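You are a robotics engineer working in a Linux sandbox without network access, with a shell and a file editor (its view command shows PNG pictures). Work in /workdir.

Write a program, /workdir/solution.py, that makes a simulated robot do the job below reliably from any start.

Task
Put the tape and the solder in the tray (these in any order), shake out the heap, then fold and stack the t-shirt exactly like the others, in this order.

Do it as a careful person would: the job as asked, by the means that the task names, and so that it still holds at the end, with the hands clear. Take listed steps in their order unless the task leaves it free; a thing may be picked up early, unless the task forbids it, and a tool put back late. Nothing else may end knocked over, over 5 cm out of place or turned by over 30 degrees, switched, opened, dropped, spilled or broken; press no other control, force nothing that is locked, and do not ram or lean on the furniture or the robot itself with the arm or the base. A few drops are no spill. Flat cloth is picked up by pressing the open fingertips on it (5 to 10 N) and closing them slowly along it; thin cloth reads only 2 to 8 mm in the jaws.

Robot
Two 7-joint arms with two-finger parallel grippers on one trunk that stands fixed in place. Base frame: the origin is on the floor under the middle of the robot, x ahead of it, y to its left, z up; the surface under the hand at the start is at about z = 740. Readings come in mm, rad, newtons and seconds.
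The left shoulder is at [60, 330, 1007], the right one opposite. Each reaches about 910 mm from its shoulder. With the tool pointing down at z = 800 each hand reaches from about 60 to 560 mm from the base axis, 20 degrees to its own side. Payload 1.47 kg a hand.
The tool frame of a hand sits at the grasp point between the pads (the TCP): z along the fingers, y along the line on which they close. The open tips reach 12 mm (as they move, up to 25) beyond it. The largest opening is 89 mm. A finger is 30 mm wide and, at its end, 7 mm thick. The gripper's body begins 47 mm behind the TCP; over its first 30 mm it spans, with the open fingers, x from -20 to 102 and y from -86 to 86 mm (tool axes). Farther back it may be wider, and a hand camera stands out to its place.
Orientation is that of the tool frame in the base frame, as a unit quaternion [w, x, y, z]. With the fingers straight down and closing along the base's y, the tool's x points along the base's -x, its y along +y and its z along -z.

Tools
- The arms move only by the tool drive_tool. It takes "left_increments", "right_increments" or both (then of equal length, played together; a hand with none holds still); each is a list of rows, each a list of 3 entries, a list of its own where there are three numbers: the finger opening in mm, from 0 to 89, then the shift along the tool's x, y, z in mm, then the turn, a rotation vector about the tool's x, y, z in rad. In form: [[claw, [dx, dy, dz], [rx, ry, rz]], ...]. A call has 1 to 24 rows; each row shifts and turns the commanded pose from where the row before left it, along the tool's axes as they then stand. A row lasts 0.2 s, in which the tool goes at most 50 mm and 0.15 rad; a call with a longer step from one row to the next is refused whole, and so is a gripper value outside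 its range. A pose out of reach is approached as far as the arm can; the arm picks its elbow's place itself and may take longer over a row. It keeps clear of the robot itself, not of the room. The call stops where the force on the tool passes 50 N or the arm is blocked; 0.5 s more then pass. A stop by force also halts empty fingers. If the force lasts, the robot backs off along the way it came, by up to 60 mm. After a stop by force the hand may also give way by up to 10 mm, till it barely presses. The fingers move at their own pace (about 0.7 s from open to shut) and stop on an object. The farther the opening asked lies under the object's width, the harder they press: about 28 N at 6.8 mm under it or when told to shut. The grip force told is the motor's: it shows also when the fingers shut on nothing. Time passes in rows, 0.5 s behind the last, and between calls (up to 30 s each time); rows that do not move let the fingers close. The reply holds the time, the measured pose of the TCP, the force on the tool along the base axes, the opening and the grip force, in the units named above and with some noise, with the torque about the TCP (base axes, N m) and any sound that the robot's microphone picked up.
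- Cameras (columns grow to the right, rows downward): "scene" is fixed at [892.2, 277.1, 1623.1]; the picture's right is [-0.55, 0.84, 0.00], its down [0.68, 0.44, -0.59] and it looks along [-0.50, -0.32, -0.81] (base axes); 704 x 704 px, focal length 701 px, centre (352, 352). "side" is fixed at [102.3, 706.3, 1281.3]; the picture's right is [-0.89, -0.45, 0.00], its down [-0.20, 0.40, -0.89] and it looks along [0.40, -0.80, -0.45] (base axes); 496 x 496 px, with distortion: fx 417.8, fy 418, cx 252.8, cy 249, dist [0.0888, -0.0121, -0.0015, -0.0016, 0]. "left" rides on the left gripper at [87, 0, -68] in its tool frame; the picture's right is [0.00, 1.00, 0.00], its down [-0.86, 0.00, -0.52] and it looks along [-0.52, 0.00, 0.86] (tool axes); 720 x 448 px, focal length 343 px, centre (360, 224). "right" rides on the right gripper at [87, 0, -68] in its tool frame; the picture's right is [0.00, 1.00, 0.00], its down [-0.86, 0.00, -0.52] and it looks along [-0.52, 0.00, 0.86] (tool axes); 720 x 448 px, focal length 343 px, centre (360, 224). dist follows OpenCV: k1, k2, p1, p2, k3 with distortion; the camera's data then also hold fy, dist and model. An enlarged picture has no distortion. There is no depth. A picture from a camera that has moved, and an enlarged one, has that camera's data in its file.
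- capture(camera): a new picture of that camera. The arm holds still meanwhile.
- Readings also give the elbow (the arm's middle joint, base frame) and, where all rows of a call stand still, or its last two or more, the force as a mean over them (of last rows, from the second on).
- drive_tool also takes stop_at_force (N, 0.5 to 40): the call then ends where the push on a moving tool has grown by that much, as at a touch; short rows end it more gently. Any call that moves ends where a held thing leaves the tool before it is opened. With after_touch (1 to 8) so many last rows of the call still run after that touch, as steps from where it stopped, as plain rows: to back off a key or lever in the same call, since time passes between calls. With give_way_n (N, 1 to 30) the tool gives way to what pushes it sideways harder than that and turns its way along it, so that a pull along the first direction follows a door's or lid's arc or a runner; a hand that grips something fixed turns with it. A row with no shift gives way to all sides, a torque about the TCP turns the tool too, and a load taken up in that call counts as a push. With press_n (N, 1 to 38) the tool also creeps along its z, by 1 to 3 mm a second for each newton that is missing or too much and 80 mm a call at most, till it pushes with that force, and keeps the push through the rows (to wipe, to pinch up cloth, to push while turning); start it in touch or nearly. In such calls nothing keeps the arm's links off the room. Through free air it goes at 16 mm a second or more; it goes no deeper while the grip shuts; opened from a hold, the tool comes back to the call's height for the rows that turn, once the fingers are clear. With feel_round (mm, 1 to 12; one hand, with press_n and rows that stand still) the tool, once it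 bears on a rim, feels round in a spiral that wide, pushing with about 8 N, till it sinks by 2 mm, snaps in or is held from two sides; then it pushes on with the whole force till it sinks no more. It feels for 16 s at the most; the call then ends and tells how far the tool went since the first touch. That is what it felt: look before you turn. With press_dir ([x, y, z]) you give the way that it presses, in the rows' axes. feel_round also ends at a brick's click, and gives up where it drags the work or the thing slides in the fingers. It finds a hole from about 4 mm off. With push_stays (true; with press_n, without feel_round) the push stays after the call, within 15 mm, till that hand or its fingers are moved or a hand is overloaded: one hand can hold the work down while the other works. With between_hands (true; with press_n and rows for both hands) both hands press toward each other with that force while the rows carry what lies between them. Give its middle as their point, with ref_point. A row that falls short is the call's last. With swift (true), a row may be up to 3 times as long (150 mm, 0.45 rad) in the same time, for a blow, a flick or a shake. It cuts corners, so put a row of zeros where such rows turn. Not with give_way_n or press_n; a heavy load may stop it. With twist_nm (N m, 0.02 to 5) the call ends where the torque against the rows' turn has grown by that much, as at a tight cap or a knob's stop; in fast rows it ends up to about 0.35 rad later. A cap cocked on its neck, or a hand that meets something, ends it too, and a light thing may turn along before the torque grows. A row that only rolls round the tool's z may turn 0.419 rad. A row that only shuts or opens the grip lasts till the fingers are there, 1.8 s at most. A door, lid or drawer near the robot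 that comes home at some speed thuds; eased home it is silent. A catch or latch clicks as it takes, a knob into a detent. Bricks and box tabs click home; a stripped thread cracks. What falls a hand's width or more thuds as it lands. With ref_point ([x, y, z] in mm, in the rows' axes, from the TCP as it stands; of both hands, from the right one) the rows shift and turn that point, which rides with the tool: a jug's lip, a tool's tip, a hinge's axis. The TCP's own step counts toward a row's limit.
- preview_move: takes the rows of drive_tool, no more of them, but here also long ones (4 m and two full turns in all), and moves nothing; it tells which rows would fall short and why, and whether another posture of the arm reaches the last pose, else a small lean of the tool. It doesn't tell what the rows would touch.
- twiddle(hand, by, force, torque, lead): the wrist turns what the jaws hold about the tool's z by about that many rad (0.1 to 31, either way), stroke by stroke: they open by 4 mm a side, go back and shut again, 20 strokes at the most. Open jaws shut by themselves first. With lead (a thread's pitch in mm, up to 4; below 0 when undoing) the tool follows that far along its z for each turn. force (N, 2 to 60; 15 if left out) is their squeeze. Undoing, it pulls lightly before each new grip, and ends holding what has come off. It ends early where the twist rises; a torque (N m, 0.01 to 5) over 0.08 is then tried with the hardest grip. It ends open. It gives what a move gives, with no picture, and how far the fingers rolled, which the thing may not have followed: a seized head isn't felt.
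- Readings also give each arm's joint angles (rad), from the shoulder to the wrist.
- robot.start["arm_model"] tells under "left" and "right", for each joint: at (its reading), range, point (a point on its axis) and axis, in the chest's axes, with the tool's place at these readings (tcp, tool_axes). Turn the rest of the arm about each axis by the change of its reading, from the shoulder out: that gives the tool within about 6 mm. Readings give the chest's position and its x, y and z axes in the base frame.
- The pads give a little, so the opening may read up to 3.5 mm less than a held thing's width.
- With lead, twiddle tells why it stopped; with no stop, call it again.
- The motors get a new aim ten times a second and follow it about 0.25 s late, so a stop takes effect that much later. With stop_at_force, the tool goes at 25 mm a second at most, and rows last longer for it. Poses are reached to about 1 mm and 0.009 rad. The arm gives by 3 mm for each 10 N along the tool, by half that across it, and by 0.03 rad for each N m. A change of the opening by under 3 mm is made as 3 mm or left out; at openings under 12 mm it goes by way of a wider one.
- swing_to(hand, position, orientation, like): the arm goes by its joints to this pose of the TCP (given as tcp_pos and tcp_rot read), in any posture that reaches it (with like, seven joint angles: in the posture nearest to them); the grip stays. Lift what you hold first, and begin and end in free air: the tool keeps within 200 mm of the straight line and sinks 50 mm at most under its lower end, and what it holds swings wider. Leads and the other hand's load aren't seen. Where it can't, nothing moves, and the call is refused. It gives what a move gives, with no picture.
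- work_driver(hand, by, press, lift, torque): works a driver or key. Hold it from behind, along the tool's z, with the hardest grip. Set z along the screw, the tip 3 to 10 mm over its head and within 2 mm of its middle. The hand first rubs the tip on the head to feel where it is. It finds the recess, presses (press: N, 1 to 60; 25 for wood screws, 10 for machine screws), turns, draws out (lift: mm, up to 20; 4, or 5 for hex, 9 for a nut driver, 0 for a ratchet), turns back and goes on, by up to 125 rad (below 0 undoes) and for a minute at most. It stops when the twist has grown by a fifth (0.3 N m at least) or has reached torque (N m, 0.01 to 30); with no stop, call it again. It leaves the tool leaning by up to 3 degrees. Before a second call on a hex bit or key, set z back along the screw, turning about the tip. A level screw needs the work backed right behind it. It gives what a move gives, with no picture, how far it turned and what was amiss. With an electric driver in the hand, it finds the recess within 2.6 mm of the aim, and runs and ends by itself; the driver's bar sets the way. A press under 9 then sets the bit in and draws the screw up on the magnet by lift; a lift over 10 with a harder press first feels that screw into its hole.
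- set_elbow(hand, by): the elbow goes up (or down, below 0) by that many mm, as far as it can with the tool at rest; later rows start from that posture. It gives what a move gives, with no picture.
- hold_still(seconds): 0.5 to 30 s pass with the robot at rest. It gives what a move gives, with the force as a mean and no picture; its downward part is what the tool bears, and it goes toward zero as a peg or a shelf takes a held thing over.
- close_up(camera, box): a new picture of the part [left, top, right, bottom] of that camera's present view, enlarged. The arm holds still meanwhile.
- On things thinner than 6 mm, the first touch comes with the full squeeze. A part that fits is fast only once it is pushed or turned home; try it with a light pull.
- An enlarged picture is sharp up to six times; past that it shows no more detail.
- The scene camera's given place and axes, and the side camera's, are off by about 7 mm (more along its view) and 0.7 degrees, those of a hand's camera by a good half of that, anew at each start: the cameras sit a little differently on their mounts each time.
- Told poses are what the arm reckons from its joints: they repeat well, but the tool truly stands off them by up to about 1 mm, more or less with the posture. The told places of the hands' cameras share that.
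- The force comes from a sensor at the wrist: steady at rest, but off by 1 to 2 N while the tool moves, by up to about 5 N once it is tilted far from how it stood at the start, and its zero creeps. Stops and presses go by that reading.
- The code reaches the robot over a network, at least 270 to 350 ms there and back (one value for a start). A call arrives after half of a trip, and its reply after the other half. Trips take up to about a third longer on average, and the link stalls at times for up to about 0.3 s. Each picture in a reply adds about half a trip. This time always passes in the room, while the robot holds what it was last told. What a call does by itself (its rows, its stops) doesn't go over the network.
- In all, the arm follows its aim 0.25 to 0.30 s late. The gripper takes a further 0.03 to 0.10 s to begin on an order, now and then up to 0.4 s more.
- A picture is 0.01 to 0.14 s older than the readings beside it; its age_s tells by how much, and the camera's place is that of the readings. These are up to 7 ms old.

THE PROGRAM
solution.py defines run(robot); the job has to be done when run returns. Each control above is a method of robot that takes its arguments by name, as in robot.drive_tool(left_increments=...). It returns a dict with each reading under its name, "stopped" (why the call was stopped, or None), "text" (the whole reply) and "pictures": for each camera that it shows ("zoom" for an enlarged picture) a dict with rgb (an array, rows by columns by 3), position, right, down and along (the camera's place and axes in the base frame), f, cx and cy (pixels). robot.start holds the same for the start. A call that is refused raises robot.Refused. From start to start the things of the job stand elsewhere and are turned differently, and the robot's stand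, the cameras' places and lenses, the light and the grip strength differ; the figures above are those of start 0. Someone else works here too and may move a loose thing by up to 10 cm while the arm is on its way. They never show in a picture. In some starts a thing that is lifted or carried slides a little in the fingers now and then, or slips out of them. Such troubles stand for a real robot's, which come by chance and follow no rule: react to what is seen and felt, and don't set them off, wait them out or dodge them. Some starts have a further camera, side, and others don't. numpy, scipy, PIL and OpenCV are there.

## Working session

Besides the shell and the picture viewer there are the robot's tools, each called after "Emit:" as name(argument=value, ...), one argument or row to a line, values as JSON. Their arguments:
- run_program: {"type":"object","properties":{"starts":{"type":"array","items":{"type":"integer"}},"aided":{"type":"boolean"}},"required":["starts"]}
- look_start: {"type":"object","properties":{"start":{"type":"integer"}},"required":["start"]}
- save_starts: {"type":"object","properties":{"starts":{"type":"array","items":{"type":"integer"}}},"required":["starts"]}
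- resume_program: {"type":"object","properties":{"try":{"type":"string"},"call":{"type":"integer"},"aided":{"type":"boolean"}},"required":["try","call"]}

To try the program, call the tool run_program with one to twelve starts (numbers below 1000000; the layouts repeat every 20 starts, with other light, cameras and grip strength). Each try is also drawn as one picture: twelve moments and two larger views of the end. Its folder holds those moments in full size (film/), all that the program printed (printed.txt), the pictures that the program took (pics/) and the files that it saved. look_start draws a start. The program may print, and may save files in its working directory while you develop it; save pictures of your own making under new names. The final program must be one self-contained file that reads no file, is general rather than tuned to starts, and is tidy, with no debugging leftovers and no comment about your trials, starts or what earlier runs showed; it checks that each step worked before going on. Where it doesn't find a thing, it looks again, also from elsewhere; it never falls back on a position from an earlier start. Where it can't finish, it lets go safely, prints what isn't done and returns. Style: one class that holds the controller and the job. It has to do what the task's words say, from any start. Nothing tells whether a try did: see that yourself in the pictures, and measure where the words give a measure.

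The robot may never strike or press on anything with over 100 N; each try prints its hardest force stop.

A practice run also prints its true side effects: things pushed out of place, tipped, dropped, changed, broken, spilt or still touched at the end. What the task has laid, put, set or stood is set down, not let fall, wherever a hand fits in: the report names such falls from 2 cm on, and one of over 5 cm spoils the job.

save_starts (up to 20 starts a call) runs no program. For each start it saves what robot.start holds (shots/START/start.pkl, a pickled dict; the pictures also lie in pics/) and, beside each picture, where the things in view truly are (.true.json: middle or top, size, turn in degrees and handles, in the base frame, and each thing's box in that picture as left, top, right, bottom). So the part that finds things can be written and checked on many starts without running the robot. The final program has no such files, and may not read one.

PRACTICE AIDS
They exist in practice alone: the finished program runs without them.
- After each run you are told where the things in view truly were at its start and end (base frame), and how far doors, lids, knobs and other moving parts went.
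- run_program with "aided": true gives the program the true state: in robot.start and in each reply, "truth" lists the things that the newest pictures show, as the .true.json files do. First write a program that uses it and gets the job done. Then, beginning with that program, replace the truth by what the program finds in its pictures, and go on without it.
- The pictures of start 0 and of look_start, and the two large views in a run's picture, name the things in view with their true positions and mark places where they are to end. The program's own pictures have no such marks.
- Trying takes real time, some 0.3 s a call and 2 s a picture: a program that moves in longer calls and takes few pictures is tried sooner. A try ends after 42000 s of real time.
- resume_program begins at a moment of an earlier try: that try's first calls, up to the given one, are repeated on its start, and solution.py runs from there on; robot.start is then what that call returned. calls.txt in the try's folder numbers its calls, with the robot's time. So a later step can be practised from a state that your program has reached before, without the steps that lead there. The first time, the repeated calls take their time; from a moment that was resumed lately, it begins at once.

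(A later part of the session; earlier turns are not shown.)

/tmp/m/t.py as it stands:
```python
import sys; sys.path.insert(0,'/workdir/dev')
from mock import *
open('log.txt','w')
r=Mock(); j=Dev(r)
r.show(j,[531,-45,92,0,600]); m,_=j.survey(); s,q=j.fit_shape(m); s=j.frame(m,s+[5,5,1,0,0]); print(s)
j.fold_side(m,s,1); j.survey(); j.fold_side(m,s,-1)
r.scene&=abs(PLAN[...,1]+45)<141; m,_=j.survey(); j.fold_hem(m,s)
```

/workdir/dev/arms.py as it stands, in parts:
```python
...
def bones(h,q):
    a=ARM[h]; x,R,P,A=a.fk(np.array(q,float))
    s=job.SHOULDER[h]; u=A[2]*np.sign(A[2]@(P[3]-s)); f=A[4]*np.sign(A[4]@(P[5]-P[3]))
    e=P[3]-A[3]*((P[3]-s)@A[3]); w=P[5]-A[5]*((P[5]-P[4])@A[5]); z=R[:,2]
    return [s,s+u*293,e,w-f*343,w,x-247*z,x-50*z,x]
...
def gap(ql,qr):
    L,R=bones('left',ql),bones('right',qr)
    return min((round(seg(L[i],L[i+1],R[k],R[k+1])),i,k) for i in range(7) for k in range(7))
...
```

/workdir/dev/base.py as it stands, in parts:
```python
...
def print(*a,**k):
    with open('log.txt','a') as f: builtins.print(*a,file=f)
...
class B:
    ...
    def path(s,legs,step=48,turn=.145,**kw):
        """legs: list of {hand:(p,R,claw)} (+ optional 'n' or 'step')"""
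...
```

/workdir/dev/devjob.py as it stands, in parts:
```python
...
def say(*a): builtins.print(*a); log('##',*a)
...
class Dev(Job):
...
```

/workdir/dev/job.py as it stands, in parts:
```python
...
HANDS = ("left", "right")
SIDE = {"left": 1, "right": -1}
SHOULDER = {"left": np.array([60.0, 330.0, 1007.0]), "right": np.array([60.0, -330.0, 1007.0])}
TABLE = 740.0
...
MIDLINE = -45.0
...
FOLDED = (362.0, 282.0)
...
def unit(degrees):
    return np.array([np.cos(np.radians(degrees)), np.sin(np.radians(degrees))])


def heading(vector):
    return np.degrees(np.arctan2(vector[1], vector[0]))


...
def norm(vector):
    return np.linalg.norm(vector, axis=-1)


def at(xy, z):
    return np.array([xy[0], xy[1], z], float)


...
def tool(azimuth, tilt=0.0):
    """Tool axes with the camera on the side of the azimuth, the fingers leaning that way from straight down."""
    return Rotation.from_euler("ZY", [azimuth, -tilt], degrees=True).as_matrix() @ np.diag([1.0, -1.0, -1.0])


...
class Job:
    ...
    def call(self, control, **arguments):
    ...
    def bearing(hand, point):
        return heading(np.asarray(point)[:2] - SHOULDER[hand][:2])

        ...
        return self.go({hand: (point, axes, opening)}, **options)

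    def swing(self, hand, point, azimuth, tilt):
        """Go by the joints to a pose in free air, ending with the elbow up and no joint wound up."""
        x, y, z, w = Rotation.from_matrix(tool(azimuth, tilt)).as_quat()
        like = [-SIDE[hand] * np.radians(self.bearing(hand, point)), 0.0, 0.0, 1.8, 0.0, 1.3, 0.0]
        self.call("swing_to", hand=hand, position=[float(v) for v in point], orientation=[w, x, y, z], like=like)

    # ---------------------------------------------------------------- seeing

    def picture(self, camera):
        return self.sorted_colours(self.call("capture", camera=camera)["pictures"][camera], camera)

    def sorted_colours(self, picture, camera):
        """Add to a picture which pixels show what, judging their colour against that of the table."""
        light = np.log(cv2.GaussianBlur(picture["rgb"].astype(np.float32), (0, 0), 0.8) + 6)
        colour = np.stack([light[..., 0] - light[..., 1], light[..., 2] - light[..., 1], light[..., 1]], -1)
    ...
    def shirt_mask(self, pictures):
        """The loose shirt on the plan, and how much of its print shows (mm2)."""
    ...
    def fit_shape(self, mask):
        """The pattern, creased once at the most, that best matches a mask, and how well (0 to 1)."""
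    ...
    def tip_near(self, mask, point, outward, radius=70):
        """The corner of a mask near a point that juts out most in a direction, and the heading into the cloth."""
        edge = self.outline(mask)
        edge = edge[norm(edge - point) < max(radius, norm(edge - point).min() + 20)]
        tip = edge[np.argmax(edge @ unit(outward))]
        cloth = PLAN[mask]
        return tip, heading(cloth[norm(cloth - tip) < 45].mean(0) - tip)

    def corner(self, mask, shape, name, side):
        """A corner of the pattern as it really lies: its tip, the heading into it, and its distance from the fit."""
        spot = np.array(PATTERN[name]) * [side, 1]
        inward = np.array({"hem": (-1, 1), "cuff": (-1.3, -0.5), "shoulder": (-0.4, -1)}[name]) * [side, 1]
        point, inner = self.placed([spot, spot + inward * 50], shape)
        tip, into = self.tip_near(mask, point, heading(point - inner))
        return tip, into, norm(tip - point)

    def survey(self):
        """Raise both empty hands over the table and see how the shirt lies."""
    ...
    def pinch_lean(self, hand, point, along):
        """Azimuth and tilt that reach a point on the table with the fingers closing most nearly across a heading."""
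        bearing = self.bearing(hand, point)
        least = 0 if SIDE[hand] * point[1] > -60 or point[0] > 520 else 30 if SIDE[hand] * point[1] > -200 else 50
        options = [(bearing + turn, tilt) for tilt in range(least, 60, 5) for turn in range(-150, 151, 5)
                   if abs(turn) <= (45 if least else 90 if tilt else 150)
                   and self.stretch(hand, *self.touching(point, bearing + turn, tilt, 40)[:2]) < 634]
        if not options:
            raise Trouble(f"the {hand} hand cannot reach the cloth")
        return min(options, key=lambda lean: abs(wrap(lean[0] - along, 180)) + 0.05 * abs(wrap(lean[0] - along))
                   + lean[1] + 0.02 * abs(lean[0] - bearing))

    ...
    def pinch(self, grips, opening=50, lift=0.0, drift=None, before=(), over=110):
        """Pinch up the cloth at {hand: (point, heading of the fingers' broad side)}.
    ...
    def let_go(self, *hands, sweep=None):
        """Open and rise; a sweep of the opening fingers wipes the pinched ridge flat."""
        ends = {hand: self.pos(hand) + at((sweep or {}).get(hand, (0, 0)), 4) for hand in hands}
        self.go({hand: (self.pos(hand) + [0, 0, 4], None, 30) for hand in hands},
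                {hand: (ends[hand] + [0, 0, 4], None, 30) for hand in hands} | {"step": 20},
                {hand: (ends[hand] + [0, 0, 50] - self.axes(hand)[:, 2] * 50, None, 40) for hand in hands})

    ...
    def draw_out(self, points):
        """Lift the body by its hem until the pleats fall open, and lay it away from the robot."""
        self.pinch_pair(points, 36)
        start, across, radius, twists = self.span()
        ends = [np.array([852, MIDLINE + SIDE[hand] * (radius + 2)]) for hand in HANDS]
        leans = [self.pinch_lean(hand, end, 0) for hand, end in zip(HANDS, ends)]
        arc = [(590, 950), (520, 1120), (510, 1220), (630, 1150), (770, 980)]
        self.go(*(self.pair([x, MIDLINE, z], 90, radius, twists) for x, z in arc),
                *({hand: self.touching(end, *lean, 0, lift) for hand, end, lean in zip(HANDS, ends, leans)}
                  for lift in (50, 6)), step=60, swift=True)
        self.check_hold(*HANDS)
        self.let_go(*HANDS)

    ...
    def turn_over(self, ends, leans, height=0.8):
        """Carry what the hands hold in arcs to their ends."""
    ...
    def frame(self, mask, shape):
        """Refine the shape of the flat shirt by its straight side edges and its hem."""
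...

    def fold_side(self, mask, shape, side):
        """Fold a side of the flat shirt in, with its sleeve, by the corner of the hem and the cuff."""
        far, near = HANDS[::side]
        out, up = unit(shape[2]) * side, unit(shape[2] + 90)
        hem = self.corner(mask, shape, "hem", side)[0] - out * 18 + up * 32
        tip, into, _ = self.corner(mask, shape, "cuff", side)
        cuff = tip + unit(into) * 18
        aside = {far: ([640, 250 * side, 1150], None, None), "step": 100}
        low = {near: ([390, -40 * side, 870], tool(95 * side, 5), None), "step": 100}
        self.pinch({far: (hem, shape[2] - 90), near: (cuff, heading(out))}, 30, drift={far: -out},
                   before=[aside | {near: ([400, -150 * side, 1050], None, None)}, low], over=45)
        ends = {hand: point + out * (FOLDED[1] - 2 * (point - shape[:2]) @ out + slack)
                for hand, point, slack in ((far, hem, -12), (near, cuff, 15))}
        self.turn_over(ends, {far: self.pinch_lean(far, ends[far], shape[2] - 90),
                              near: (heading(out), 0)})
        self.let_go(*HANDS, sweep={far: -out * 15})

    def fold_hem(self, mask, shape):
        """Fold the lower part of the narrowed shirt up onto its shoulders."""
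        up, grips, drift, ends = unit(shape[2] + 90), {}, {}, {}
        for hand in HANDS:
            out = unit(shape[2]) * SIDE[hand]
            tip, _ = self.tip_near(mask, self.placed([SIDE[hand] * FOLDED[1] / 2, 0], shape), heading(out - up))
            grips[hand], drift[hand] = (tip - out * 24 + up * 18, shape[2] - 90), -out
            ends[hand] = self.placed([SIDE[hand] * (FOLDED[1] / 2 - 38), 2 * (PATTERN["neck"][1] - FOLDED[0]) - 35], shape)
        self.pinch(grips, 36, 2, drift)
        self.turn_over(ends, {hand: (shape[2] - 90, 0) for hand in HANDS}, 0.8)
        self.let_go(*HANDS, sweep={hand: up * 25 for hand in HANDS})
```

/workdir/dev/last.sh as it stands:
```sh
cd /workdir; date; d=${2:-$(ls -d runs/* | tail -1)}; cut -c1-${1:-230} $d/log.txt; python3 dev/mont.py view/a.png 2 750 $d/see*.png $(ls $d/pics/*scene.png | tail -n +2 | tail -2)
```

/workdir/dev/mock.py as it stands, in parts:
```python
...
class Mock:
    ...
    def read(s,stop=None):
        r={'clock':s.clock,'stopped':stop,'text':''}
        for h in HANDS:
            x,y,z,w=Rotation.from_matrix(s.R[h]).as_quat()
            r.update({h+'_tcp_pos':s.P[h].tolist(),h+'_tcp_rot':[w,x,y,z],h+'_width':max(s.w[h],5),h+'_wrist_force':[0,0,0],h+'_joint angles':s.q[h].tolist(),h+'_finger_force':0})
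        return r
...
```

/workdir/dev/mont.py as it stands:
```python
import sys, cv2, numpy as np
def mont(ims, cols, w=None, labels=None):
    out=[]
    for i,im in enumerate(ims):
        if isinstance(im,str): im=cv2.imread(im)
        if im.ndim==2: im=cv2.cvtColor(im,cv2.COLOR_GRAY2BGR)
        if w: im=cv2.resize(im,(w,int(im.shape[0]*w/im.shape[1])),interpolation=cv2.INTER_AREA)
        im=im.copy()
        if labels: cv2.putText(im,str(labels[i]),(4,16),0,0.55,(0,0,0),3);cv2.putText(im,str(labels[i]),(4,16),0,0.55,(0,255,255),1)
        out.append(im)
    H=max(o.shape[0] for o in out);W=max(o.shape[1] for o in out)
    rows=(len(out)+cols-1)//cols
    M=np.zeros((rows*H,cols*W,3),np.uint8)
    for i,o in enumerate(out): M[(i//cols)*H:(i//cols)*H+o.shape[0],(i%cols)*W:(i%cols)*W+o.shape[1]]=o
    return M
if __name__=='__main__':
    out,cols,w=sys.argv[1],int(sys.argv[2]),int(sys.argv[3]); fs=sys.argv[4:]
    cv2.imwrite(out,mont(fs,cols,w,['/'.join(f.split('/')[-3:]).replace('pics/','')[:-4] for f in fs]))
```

```bash
cd /workdir; bash dev/last.sh
```

```text
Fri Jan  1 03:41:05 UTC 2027
1 capture {'camera': 'left'} +1
     {'top_z': 762.0, 'own_corners': [[881, 192, 742], [875, -280, 746], [349, -394, 746], [356, 281, 749]], 'lies_open': 0.91, 'neck': [270, -59, 683]}
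2 capture {'camera': 'right'} +1
   mask 1 area 315988 letters 20.0
   fit [523, -49, 91, 1, 634] 0.963
## [532.63973129 -44.62158801  90.77086423   0.         900.        ]
   pinch {'left': ([848, 174], 1, [-1, 25]), 'right': ([365, 269], 91, [93, 50])} (30,)
3 pinch/pinch 17 r19(+17) c200.8  l[849,156,771] w2.0 F[0,1,3] q[0.1,1.3,0.4,0.7,-0.6,0.7,0.5] | r[368,260,769] w2.4 F[0,0,4] q[1.4,0.8,-0.5,1.8,2.0,0.7,-2.2] 
4 fold_side/turn_over 13 r61(+42) c205.1  l[841,15,774] w2.0 F[0,1,0] q[0.4,1.3,0.0,0.8,-0.8,0.4,1.0] | r[372,-65,775] w2.4 F[0,1,4] q[1.5,0.3,-0.8,2.5,0.4,0.5,-1.2] 
5 fold_side/let_go 4 r80(+19) c207.6  l[806,1,863] w39.6 F[0,0,-1] q[0.4,1.0,0.1,1.1,-0.9,0.4,1.1] | r[370,-66,878] w40.4 F[0,0,0] q[1.7,-0.1,-0.9,2.4,-0.2,0.8,-0.8] 
6 run/survey 7 r82(+2) c210.2  l[440,152,1288] w0.0 F[1,-1,-1] q[0.3,-0.5,0.2,1.9,-0.1,1.2,0.3] | r[442,-210,1289] w0.0 F[0,0,0] q[0.9,-0.6,-0.3,1.9,-0.6,1.3,0.7] 
7 capture {'camera': 'left'} +1
     {'top_z': 773.0, 'own_corners': [[883, 37, 752], [875, -280, 746], [349, -394, 746], [365, -61, 757]], 'lies_open': 0.7, 'neck': [262, -62, 685]}
8 capture {'camera': 'right'} +1
   mask 2 area 244536 letters 28.0
   pinch {'right': ([846, -256], 1, [0, 25]), 'left': ([370, -392], -89, [-87, 50])} (30,)
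9 pinch/pinch 16 r102(+18) c216.1  l[372,-383,769] w3.2 F[1,1,4] q[0.9,1.1,0.5,1.3,1.0,-0.0,-1.6] | r[845,-240,770] w2.4 F[0,-1,2] q[0.4,1.2,-0.4,1.0,0.5,0.6,-0.1] 
10 fold_side/turn_over 16 r140(+38) c219.6  l[369,-267,892] w3.2 F[1,0,0] q[0.4,0.6,0.8,2.0,0.2,0.0,-0.8] | r[844,-182,827] w2.4 F[0,0,-1] q[0.5,1.1,-0.5,0.9,0.5,0.7,0.0] ['left hand out of reach, approached as far as the arm can:
## TROUBLE the left hand fell short
11 capture {'camera': 'scene'} +4
     {'top_z': 881.0, 'own_corners': [[883, 35, 751], [876, -193, 791], [361, -275, 858], [365, -61, 757]], 'lies_open': 0.6, 'neck': [267, -62, 683]}
```

View /workdir/view/a.png

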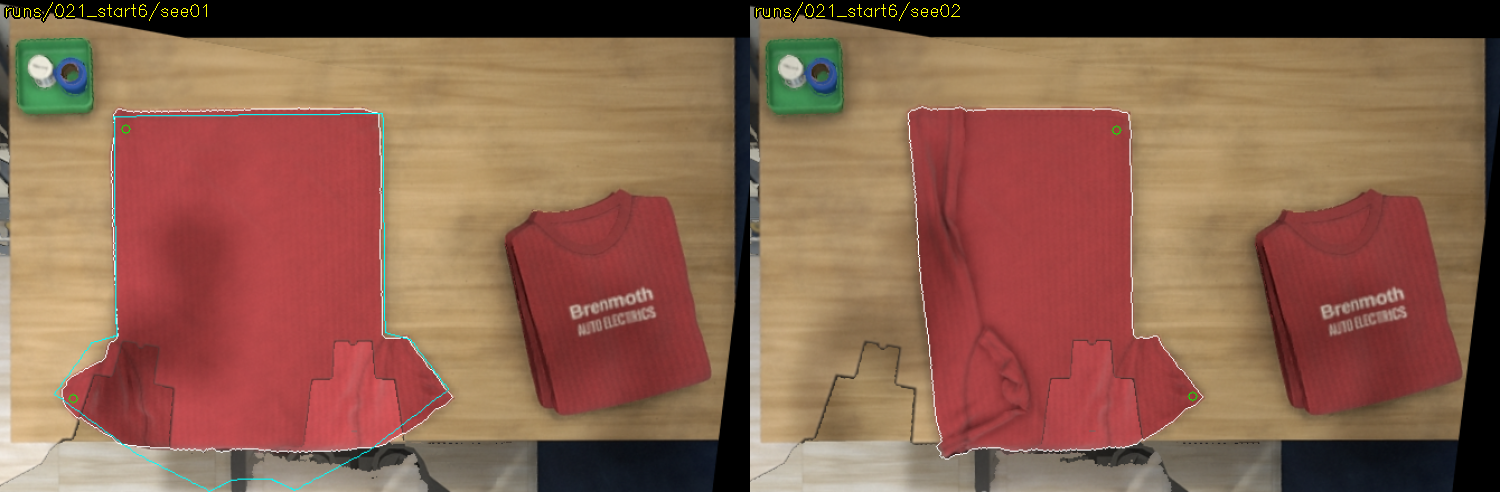

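```bash
cd /workdir; grep -h "out of reach" runs/021_start6/log.txt | cut -c200-700; ls runs/021_start6/pics | tail -12; python3 - <<'E'
import cv2,glob,numpy as np
d='/workdir/runs/021_start6/pics/'
a=cv2.imread(sorted(glob.glob(d+'*left.png'))[-1]); b=cv2.imread(sorted(glob.glob(d+'*scene.png'))[-1])
a=cv2.resize(a[40:448,230:680],None,fx=2,fy=2,interpolation=cv2.INTER_CUBIC); b=cv2.resize(b[230:638,200:608],None,fx=2,fy=2,interpolation=cv2.INTER_CUBIC)
cv2.imwrite('/workdir/view/b.png',np.hstack([a,b]))
E
```

```text
proached as far as the arm can: row 7 (row 7: the arm would meet the other arm; short by 44.0 mm and 0.052 rad)']
115_left.json
115_left.png
116_right.json
116_right.png
122_left.json
122_left.png
123_right.json
123_right.png
127_scene.json
127_scene.png
```

View /workdir/view/b.png

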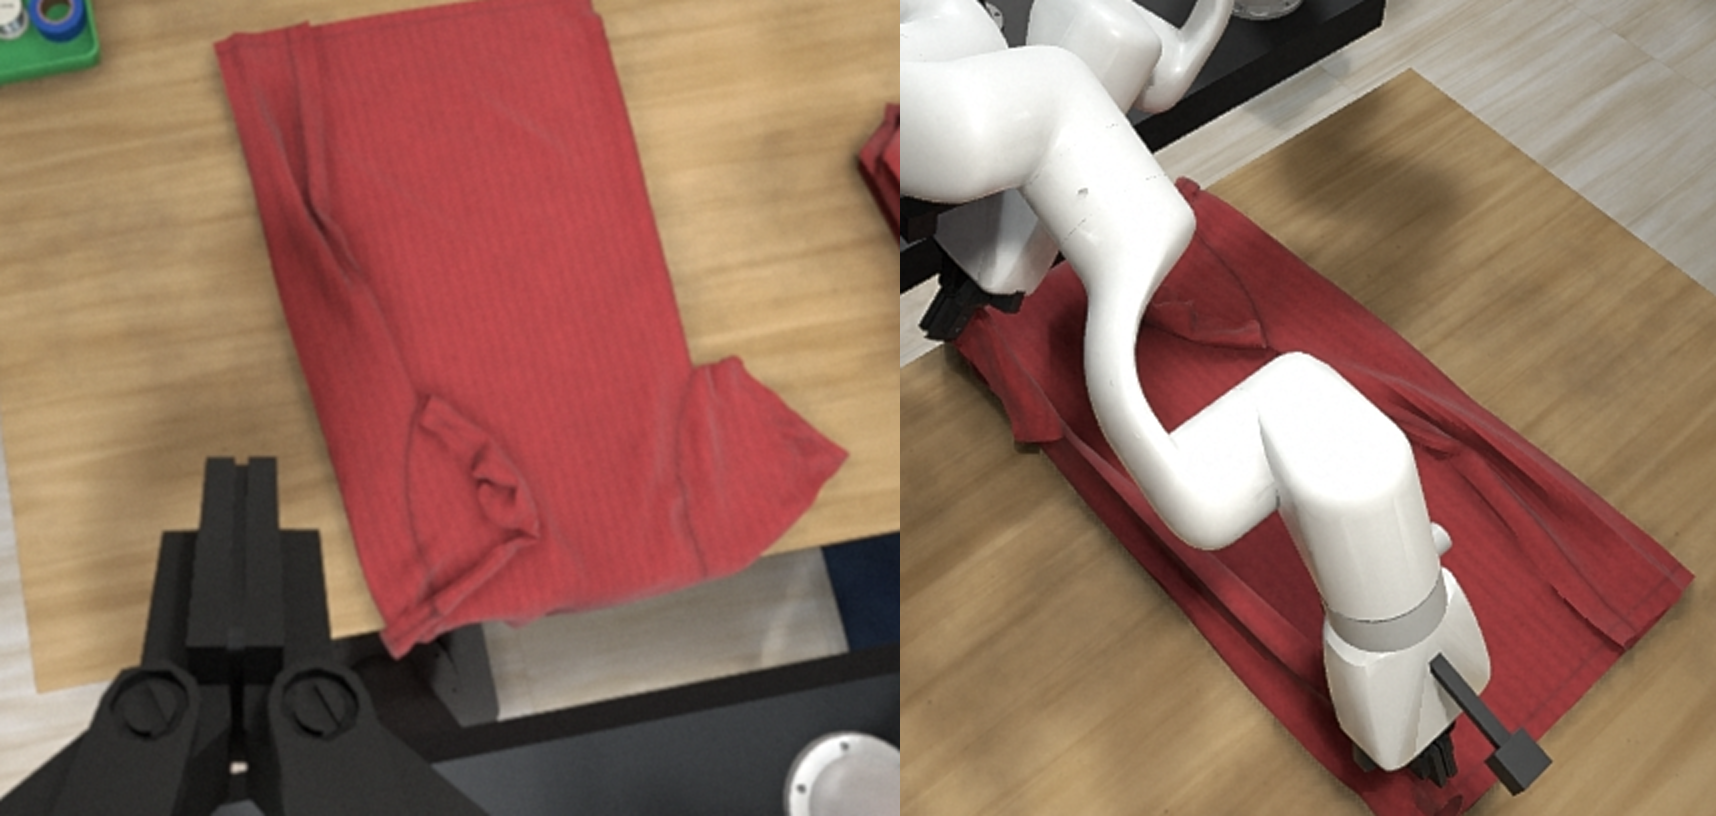

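```bash
cd /workdir; cat > /tmp/m/c.py <<'E'
import sys; sys.path.insert(0,'/workdir/dev')
from arms import *
ql,qr=[0.4,0.6,0.8,2.0,0.2,0.0,-0.8],[0.5,1.1,-0.5,0.9,0.5,0.7,0.0]
print(gap(ql,qr)); print(np.round(bones('left',ql)).tolist()); print(np.round(bones('right',qr)).tolist())
print(gap([0.9,1.1,0.5,1.3,1.0,-0.0,-1.6],[0.4,1.2,-0.4,1.0,0.5,0.6,-0.1]))
print(gap([0.1,1.3,0.4,0.7,-0.6,0.7,0.5],[1.4,0.8,-0.5,1.8,2.0,0.7,-2.2]))
for q in ([0.9,1.1,0.5,1.3,1.0,-0.0,-1.6],): print(np.round(bones('left',q)).tolist())
print(np.round(bones('right',[1.4,0.8,-0.5,1.8,2.0,0.7,-2.2])).tolist())
print(np.round(bones('right',[3.1,-1.5,-1.9,1.8,-1.7,0.5,0.2])).tolist())
E
python3 /tmp/m/c.py
```

```text
(99, 5, 1)
[[60.0, 330.0, 1007.0], [212.0, 266.0, 1249.0], [226.0, 219.0, 1228.0], [270.0, 175.0, 1274.0], [274.0, -69.0, 1033.0], [329.0, -105.0, 1071.0], [332.0, -245.0, 933.0], [332.0, -281.0, 898.0]]
[[60.0, -330.0, 1007.0], [289.0, -205.0, 1140.0], [320.0, -217.0, 1099.0], [339.0, -180.0, 1164.0], [661.0, -151.0, 1051.0], [726.0, -146.0, 1090.0], [826.0, -133.0, 920.0], [851.0, -130.0, 877.0]]
(139, 3, 1)
(213, 1, 3)
[[60.0, 330.0, 1007.0], [222.0, 125.0, 1140.0], [216.0, 93.0, 1099.0], [260.0, 54.0, 1149.0], [268.0, -211.0, 932.0], [344.0, -208.0, 932.0], [349.0, -361.0, 807.0], [350.0, -399.0, 775.0]]
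[[60.0, -330.0, 1007.0], [96.0, -123.0, 1211.0], [126.0, -96.0, 1178.0], [145.0, -33.0, 1220.0], [328.0, 86.0, 955.0], [391.0, 58.0, 923.0], [391.0, 208.0, 795.0], [391.0, 246.0, 763.0]]
[[60.0, -330.0, 1007.0], [352.0, -342.0, 1028.0], [355.0, -293.0, 1011.0], [432.0, -280.0, 1011.0], [375.0, 39.0, 897.0], [357.0, 93.0, 948.0], [345.0, 225.0, 803.0], [342.0, 259.0, 766.0]]
```

```bash
cd /workdir; python3 - <<'E'
s=open('dev/job.py').read()
a=s.index('    def swing('); b=s.index('    # ---------------------------------------------------------------- seeing')
s=s[:a]+'''    def swing(self, hand, point, azimuth, tilt, elbow_out=False):
        """Go by the joints to a pose in free air, ending with no joint wound up and the elbow up, or out to the side."""
        x, y, z, w = Rotation.from_matrix(tool(azimuth, tilt)).as_quat()
        like = np.array([-0.6, 1.5, 1.1, 1.0, -1.0, 0.8, 0.3] if elbow_out else [0.0, 0.0, 0.0, 1.8, 0.0, 1.3, 0.0])
        like[0] -= SIDE[hand] * np.radians(self.bearing(hand, point))
        self.call("swing_to", hand=hand, position=[float(v) for v in point], orientation=[w, x, y, z], like=like.tolist())

'''+s[b:]
a=s.index('    def fold_side('); b=s.index('    def fold_hem(')
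s=s[:a]+'''    def fold_side(self, mask, shape, side):
        """Fold a side of the flat shirt in, with its sleeve, by the corner of the hem and the cuff."""
        far, near = HANDS[::side]
        out, up = unit(shape[2]) * side, unit(shape[2] + 90)
        tip, into, _ = self.corner(mask, shape, "cuff", side)
        grips = {far: self.corner(mask, shape, "hem", side)[0] - out * 12 + up * 20, near: tip + unit(into) * 18}
        ends = {hand: grips[hand] + out * (FOLDED[1] - 2 * (grips[hand] - shape[:2]) @ out + slack)
                for hand, slack in ((far, 0), (near, 15))}
        while norm(ends[far] - SHOULDER[far][:2]) > 858:
            grips[far], ends[far] = grips[far] + up * 4, ends[far] + up * 4
        self.swing(far, at(grips[far] - [40, 0], 920), 0, 30, elbow_out=True)
        self.pinch({far: (grips[far], shape[2] - 90), near: (grips[near], heading(out))}, 40, drift={far: -out},
                   before=[{near: ([390, -40 * side, 870], tool(95 * side, 5), None), "step": 90}], over=45)
        self.turn_over(ends, {far: self.pinch_lean(far, ends[far], shape[2] - 90), near: (heading(out), 0)}, 0.65)
        self.let_go(*HANDS, sweep={far: -out * 10})

'''+s[b:]
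s=s.replace("30 if SIDE[hand] * point[1] > -200 else 50","30 if SIDE[hand] * point[1] > -200 else 45")
s=s.replace("np.array([852, MIDLINE","np.array([874, MIDLINE")
open('dev/job.py','w').write(s)
E
cd /tmp/m; sed -i 's/\[531,-45,92,0,600\]/[555,-45,91,0,600]/' t.py; python3 t.py; grep -A1 gap log.txt | grep -B1 "fold_side/turn\|pinch/pinch"| cut -c1-200; grep "pinch {" log.txt
cat > /workdir/solution.py <<'E'
import sys; sys.path.insert(0,'/workdir/dev')
from devjob import *
def run(robot):
    j=Dev(robot,'013_start6')
    try:
        m,L=j.shirt_mask([j.picture(h) for h in HANDS])
        P=[]
        for side in (1,-1):
            tip,into=j.tip_near(m,np.array([660,-35+side*240]),side*45,120); P.append(tip+unit(into)*24)
        j.draw_out(P)
        m,L=j.survey(); sh,q=j.fit_shape(m); sh=j.frame(m,sh); say(sh)
        j.fold_side(m,sh,1)
        m,L=j.survey()
        j.fold_side(m,sh,-1)
        m,L=j.survey(); j.picture('scene')
        j.fold_hem(m,sh)
        m,L=j.survey(); j.picture('scene')
    except Trouble as t:
        say('TROUBLE',t); j.picture('scene')
E
```

```text
[555.10656502 -44.89774885  91.08838169   0.         900.        ]
      gap ((230, 1, 3), 14) q6min [(0.8), (0.2)]
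5 pinch/pinch 14 r1(+0) c5.5  l[850,169,769] w5.0 F[0,0,0] q[-0.2,1.4,0.9,0.9,-1.3,0.8,0.7] | r[407,277,768] w5.0 F[0,0,0] q[0.8,0.8,0.3,1.6,1.3,0.2,-1.9] ['']
      gap ((229, 3, 5), 3) q6min [(0.6), (0.2)]
6 fold_side/turn_over 12 r1(+0) c8.8  l[847,15,775] w5.0 F[0,0,0] q[0.2,1.4,0.6,0.8,-1.7,0.6,1.3] | r[414,-82,773] w5.0 F[0,0,0] q[0.7,0.2,-0.1,2.4,0.1,0.5,-1.0] ['']
--
      gap ((178, 5, 1), 14) q6min [(0.1), (0.7)]
12 pinch/pinch 14 r2(+0) c17.1  l[418,-373,768] w5.0 F[0,0,0] q[0.7,1.2,0.6,1.3,0.0,0.1,-0.8] | r[881,-242,769] w5.0 F[0,0,0] q[-0.2,1.4,0.9,0.8,-1.3,0.7,0.6] ['']
      gap ((178, 5, 1), 0) q6min [(0.1), (0.5)]
13 fold_side/turn_over 12 r2(+0) c20.4  l[411,-12,773] w5.0 F[0,0,0] q[0.3,0.4,0.4,2.2,-0.3,0.6,-0.6] | r[875,-98,776] w5.0 F[0,0,0] q[-0.0,1.5,0.8,0.7,-1.5,0.5,0.9] ['']
--
      gap ((191, 6, 6), 13) q6min [(0.4), (0.2)]
19 pinch/pinch 13 r2(+0) c28.5  l[872,52,769] w5.0 F[0,0,0] q[0.2,1.5,0.6,0.6,-1.5,0.5,1.1] | r[882,-139,770] w5.0 F[0,0,0] q[0.2,1.3,-0.0,0.9,-0.6,0.2,0.7] ['']
   pinch {'left': ([852, 189], 1, [0, 30]), 'right': ([407, 284], 91, [91, 45])} (40,)
   pinch {'right': ([886, -262], 1, [0, 35]), 'left': ([418, -380], -89, [-88, 45])} (40,)
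   pinch {'left': ([880, 70], 1, [-3, 50]), 'right': ([890, -156], 1, [2, 45])} (36,)
```

Emit:
resume_program(
  try="018_start6",
  call=78,
  aided=true,
)

```text
start 6: the program ran to its end; ended at 226 s after 19 calls; force stops 0; side effects: odds tray was pushed out of place; shirt is still touched; picture: runs/022_start6/film.png
truly, at the start (base frame, mm): tape middle [348.0, -52.0, 749.0], turned -59.0 degrees; tray top [418.0, 139.0, 744.0], turned -67.0 degrees; solder middle [367.0, -414.0, 752.0], turned 96.0 degrees; red t-shirt middle [646.0, -219.0, 779.0], its own corners (two of the hem, then the upper outer ends) [[518.0, -214.0, 742.0], [658.0, -184.0, 741.0], [543.0, -326.0, 742.0], [561.0, -151.0, 741.0]], the middle of its top edge [781.0, -251.0, 744.0], 13% lying open; tray middle [418.0, 139.0, 753.0], turned -67.0 degrees
truly, at the end (base frame, mm): tape middle [938.0, 262.0, 753.0], turned -79.0 degrees; tray top [937.0, 293.0, 744.0], turned -88.0 degrees; solder middle [945.0, 315.0, 756.0], turned 75.0 degrees; red t-shirt middle [550.0, -105.0, 746.0], its own corners (two of the hem, then the upper outer ends) [[900.0, 15.0, 755.0], [894.0, -238.0, 763.0], [394.0, -391.0, 753.0], [384.0, -70.0, 754.0]], the middle of its top edge [279.0, -70.0, 705.0], 69% lying open; folded red t-shirt middle [549.0, -659.0, 749.0], turned -79.0 degrees; folded red t-shirt middle [537.0, -670.0, 769.0], turned -76.0 degrees
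[553.85134048 -52.51358022  90.83191914   0.         900.        ]
TROUBLE the left hand fell short
```

```bash
cd /workdir; bash dev/last.sh 200 | grep -v capture
```

```text
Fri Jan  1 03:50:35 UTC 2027
     {'top_z': 784.0, 'own_corners': [[683, 206, 742], [660, -278, 752], [369, -385, 768], [352, 287, 749]], 'lies_open': 0.61, 'neck': [269, -54, 676]}
   mask 1 area 205556 letters 40.0
   pinch {'left': ([663, 187], -3, [-3, 0]), 'right': ([643, -257], -3, [-3, 0])} (36,)
3 pinch/pinch 12 r21(+19) c183.2  l[666,186,767] w2.8 F[0,-2,3] q[-0.3,0.9,0.7,1.5,-0.6,1.0,0.5] | r[646,-256,767] w4.4 F[0,1,4] q[0.5,0.7,-0.4,1.7,0.4,0.8,-0.1] 
4 run/draw_out 22 r80(+59) c189.1  l[869,178,773] w2.8 F[0,-2,-1] q[-0.0,1.3,0.5,0.9,-1.0,0.6,0.7] | r[870,-270,772] w4.0 F[0,1,1] q[0.3,1.2,-0.4,0.9,0.5,0.5,-0.1] 
5 draw_out/let_go 4 r93(+13) c191.7  l[840,178,868] w40.0 F[0,0,0] q[-0.1,1.0,0.6,1.2,-1.0,0.6,0.7] | r[847,-269,870] w40.0 F[0,0,0] q[0.4,1.0,-0.4,1.1,0.5,0.6,-0.1] 
6 run/survey 7 r95(+2) c194.9  l[441,150,1289] w0.0 F[0,0,-1] q[-0.4,-0.7,0.5,1.9,0.3,1.2,-0.0] | r[439,-210,1290] w0.0 F[0,0,0] q[1.0,-0.6,-0.3,1.9,-0.6,1.3,0.7] 
     {'top_z': 765.0, 'own_corners': [[905, 183, 742], [903, -282, 755], [377, -401, 746], [377, 271, 748]], 'lies_open': 0.94, 'neck': [270, -64, 701]}
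   mask 2 area 325712 letters 8.0
   fit [547, -58, 91, -2, 613] 0.965
## [553.85134048 -52.51358022  90.83191914   0.         900.        ]
9 fold_side/swing 0 r102(+5) c200.5  l[812,173,921] w0.0 F[0,0,-1] q[-0.3,1.0,1.0,1.2,-1.2,0.9,0.8] 
   pinch {'left': ([852, 173], 1, [-1, 30]), 'right': ([387, 260], 91, [91, 45])} (40,)
10 pinch/pinch 14 r116(+15) c205.2  l[850,154,771] w2.8 F[0,1,3] q[-0.1,1.4,0.9,0.9,-1.3,0.8,0.7] | r[391,252,770] w3.2 F[0,0,5] q[1.4,0.8,-0.4,1.8,1.8,0.6,-2.0] 
11 fold_side/turn_over 11 r154(+37) c208.4  l[846,11,774] w2.8 F[0,0,0] q[0.2,1.4,0.7,0.7,-1.7,0.6,1.3] | r[393,-73,773] w3.2 F[0,2,5] q[1.6,0.3,-0.9,2.4,0.5,0.6,-1.3] 
12 fold_side/let_go 4 r170(+17) c210.2  l[808,3,860] w40.0 F[0,-1,0] q[0.1,1.1,0.7,1.1,-1.7,0.6,1.4] | r[392,-74,874] w39.6 F[0,0,0] q[1.8,-0.1,-1.1,2.4,-0.1,0.8,-0.8] 
13 run/survey 7 r175(+5) c214.0  l[442,147,1289] w0.0 F[0,0,-1] q[-0.3,-0.6,0.5,1.9,0.3,1.2,0.0] | r[438,-209,1290] w0.0 F[0,0,0] q[1.0,-0.6,-0.3,1.9,-0.6,1.4,0.7] 
     {'top_z': 776.0, 'own_corners': [[900, 16, 755], [903, -279, 755], [377, -401, 746], [384, -70, 754]], 'lies_open': 0.71, 'neck': [283, -70, 705]}
   mask 3 area 243796 letters 12.0
16 fold_side/swing 0 r181(+3) c218.5  r[850,-265,920] w0.0 F[0,0,0] q[-0.4,1.1,0.9,1.0,-1.1,0.9,0.5] 
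   pinch {'right': ([890, -264], 1, [0, 35]), 'left': ([397, -398], -89, [-90, 45])} (40,)
17 pinch/pinch 14 r199(+18) c222.9  l[396,-391,770] w3.6 F[1,0,2] q[0.7,1.2,0.6,1.3,-0.0,0.1,-0.8] | r[886,-244,770] w3.6 F[0,0,2] q[-0.2,1.4,0.7,0.8,-1.2,0.6,0.6] 
18 fold_side/turn_over 14 r222(+23) c224.9  l[395,-380,783] w3.6 F[1,0,0] q[0.7,1.1,0.6,1.3,0.0,0.1,-0.8] | r[885,-238,776] w3.6 F[0,0,0] q[-0.2,1.4,0.7,0.8,-1.2,0.6,0.6] ['left hand out of reach, app
## TROUBLE the left hand fell short
     {'top_z': 776.0, 'own_corners': [[900, 15, 755], [894, -238, 763], [394, -391, 753], [384, -70, 754]], 'lies_open': 0.69, 'neck': [279, -70, 705]}
```

View /workdir/view/a.png

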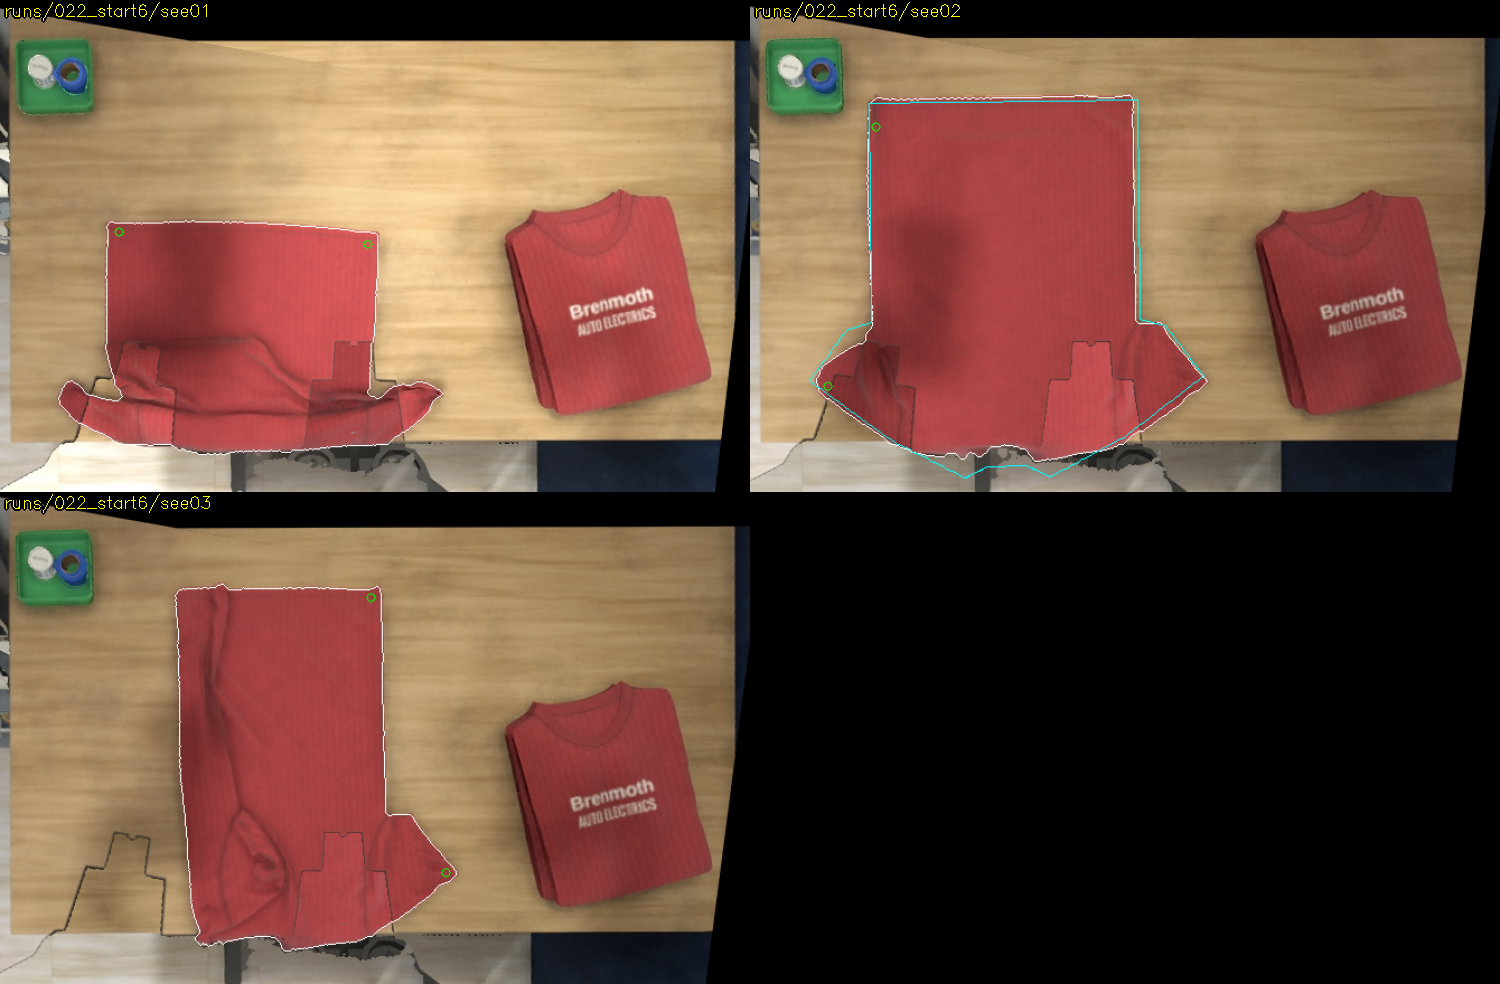

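```bash
cd /workdir; grep -h "out of reach" runs/022_start6/log.txt | cut -c200-700; tail -8 runs/022_start6/calls.txt;  python3 - <<'E'
import cv2,glob,numpy as np
d='/workdir/runs/022_start6/'
b=cv2.imread(sorted(glob.glob(d+'pics/*scene.png'))[-1]); a=cv2.imread(sorted(glob.glob(d+'film/*'))[-1]); print(a.shape)
cv2.imwrite('/workdir/view/b.png',b[100:650])
E
```

```text
proached as far as the arm can: row 1 (row 1: the arm would meet the other arm; short by 10.0 mm and 0.0 rad)']
90 210.2 s drive_tool
91 214.0 s drive_tool
92 214.4 s capture
93 214.9 s capture
94 218.5 s swing_to
95 222.9 s drive_tool
96 224.9 s drive_tool
97 225.3 s capture
(400, 640, 3)
```

View /workdir/view/b.png

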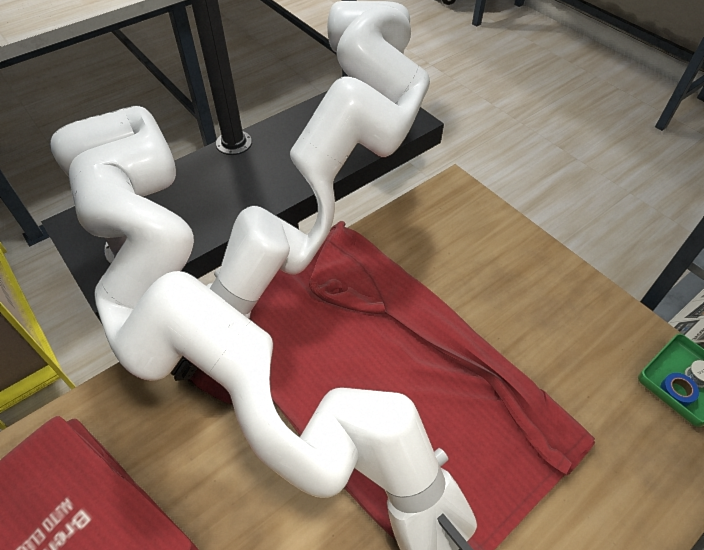

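```bash
cd /workdir; python3 - <<'E'
s=open('dev/job.py').read()
a=s.index('        self.swing(far, at('); b=s.index('    def fold_hem(')
s=s[:a]+'''        self.pinch({near: (grips[near], heading(out))}, 40,
                   before=[{near: ([400, -40 * side, 950], tool(80 * side, 5), None), "step": 90}], over=70)
        way = [{near: (at(grips[near] + (ends[near] - grips[near]) * part, TABLE + z), tool(heading(out), 40), None)}
               for part, z in ((0.15, 85), (0.3, 95), (0.44, 85))]
        self.pinch({far: (grips[far], shape[2] - 90)}, 40, drift={far: -out}, before=way)
        self.turn_over(ends, {far: self.pinch_lean(far, ends[far], shape[2] - 90), near: (heading(out), 0)}, 0.6)
        self.let_go(*HANDS, sweep={far: -out * 10})

'''+s[b:]
a=s.index('    def swing('); b=s.index('    # ---------------------------------------------------------------- seeing')
s=s[:a]+'''    def swing(self, hand, point, azimuth, tilt):
        """Go by the joints to a pose in free air, ending with the elbow up and no joint wound up."""
        x, y, z, w = Rotation.from_matrix(tool(azimuth, tilt)).as_quat()
        like = [-SIDE[hand] * np.radians(self.bearing(hand, point)), 0.0, 0.0, 1.8, 0.0, 1.3, 0.0]
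        self.call("swing_to", hand=hand, position=[float(v) for v in point], orientation=[w, x, y, z], like=like)

'''+s[b:]
s=s.replace("30 if SIDE[hand] * point[1] > -200 else 45","30")
s=s.replace('''        least = 0 if SIDE[hand] * point[1] > -60 or point[0] > 520 else 30
''','''        least = 0 if SIDE[hand] * point[1] > -60 or point[0] > 520 else 30 if SIDE[hand] * point[1] > -200 else 35
''')
open('dev/job.py','w').write(s)
E
cd /tmp/m; python3 t.py; grep -A1 gap log.txt | grep -B1 "fold_side/turn\|pinch/pinch"| cut -c1-200; grep "pinch {" log.txt
cat > /workdir/solution.py <<'E'
import sys; sys.path.insert(0,'/workdir/dev')
from devjob import *
def run(robot):
    j=Dev(robot,'013_start6')
    try:
        m,L=j.shirt_mask([j.picture(h) for h in HANDS]); sh,q=j.fit_shape(m); sh=j.frame(m,sh); say(sh)
        j.fold_side(m,sh,1)
        m,L=j.survey()
        j.fold_side(m,sh,-1)
        m,L=j.survey(); j.picture('scene')
        j.fold_hem(m,sh)
        m,L=j.survey(); j.picture('scene')
    except Trouble as t:
        say('TROUBLE',t); j.picture('scene')
E
grep -n . /workdir/runs/022_start6/calls.txt | sed -n 79,88p
```

```text
[555.10656502 -44.89774885  91.08838169   0.         900.        ]
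      gap ((206, 6, 4), 7) q6min [(1.2), (0.2)]
4 pinch/pinch 14 r1(+1) c5.5  r[407,280,769] w5.0 F[0,0,0] q[0.8,0.8,0.3,1.6,0.7,0.2,-1.3] ['']
--
      gap ((227, 3, 5), 19) q6min [(0.5), (0.2)]
5 pinch/pinch 19 r1(+0) c10.2  l[850,169,769] w5.0 F[0,0,0] q[0.3,1.2,-0.2,1.0,0.1,0.5,0.2] | r[410,123,825] w5.0 F[0,0,0] q[0.2,0.5,0.7,2.2,1.1,0.2,-1.8] ['']
      gap ((184, 3, 5), 10) q6min [(0.2), (0.2)]
6 fold_side/turn_over 10 r1(+0) c13.0  l[847,15,775] w5.0 F[0,0,0] q[0.7,1.4,-0.6,0.9,0.0,0.2,0.7] | r[414,-82,773] w5.0 F[0,0,0] q[0.3,0.2,0.3,2.4,-0.1,0.5,-0.9] ['']
--
      gap ((210, 4, 6), 7) q6min [(0.4), (1.2)]
12 pinch/pinch 14 r1(+0) c21.3  l[418,-376,769] w5.0 F[0,0,0] q[1.0,1.1,0.2,1.1,0.4,0.4,-0.9] ['']
--
      gap ((233, 5, 1), 19) q6min [(0.1), (0.5)]
13 pinch/pinch 19 r1(+0) c26.0  l[415,-218,825] w5.0 F[0,0,0] q[0.4,0.6,0.6,1.9,0.7,0.1,-1.4] | r[881,-242,769] w5.0 F[0,0,0] q[-0.1,1.3,0.3,0.9,-0.7,0.5,0.5] ['']
      gap ((233, 5, 1), 0) q6min [(0.1), (0.3)]
14 fold_side/turn_over 10 r2(+0) c28.8  l[411,-12,773] w5.0 F[0,0,0] q[0.6,0.4,0.1,2.2,-0.1,0.6,-0.7] | r[875,-98,776] w5.0 F[0,0,0] q[0.2,1.3,0.2,0.8,-0.8,0.3,0.8] ['']
--
      gap ((191, 6, 6), 13) q6min [(0.3), (0.3)]
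19 pinch/pinch 13 r2(+0) c37.0  l[872,52,769] w5.0 F[0,0,0] q[0.3,1.4,0.1,0.7,-1.0,0.3,1.0] | r[882,-139,770] w5.0 F[0,0,0] q[0.1,1.3,0.3,0.8,-1.0,0.3,0.9] ['']
   pinch {'right': ([407, 284], 91, [91, 35])} (40,)
   pinch {'left': ([852, 189], 1, [0, 30])} (40,)
   pinch {'left': ([418, -380], -89, [-88, 35])} (40,)
   pinch {'right': ([886, -262], 1, [0, 35])} (40,)
   pinch {'left': ([880, 70], 1, [-3, 50]), 'right': ([890, -156], 1, [2, 45])} (36,)
79:79 178.1 s capture
80:80 178.7 s capture
81:81 183.2 s drive_tool
82:82 189.1 s drive_tool
83:83 191.7 s drive_tool
84:84 194.9 s drive_tool
85:85 195.3 s capture
86:86 195.8 s capture
87:87 200.5 s swing_to
88:88 205.2 s drive_tool
```

Emit:
resume_program(
  try="022_start6",
  call=84,
  aided=true,
)

```text
start 6: the program ran to its end; ended at 253 s after 25 calls; force stops 0; side effects: odds tray was pushed out of place; picture: runs/023_start6/film.png
truly, at the start (base frame, mm): tape middle [348.0, -52.0, 749.0], turned -59.0 degrees; tray top [418.0, 139.0, 744.0], turned -67.0 degrees; solder middle [367.0, -414.0, 752.0], turned 96.0 degrees; red t-shirt middle [646.0, -219.0, 779.0], its own corners (two of the hem, then the upper outer ends) [[518.0, -214.0, 742.0], [658.0, -184.0, 741.0], [543.0, -326.0, 742.0], [561.0, -151.0, 741.0]], the middle of its top edge [781.0, -251.0, 744.0], 13% lying open; tray middle [418.0, 139.0, 753.0], turned -67.0 degrees
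truly, at the end (base frame, mm): tape middle [938.0, 262.0, 753.0], turned -79.0 degrees; tray top [937.0, 293.0, 744.0], turned -88.0 degrees; solder middle [945.0, 315.0, 756.0], turned 75.0 degrees; red t-shirt middle [389.0, -50.0, 752.0], its own corners (two of the hem, then the upper outer ends) [[293.0, -3.0, 775.0], [241.0, -98.0, 745.0], [345.0, 0.0, 754.0], [349.0, -52.0, 749.0]], the middle of its top edge [273.0, -64.0, 672.0], 22% lying open
[554.49542212 -52.40256376  90.83883964   0.         900.        ]
```

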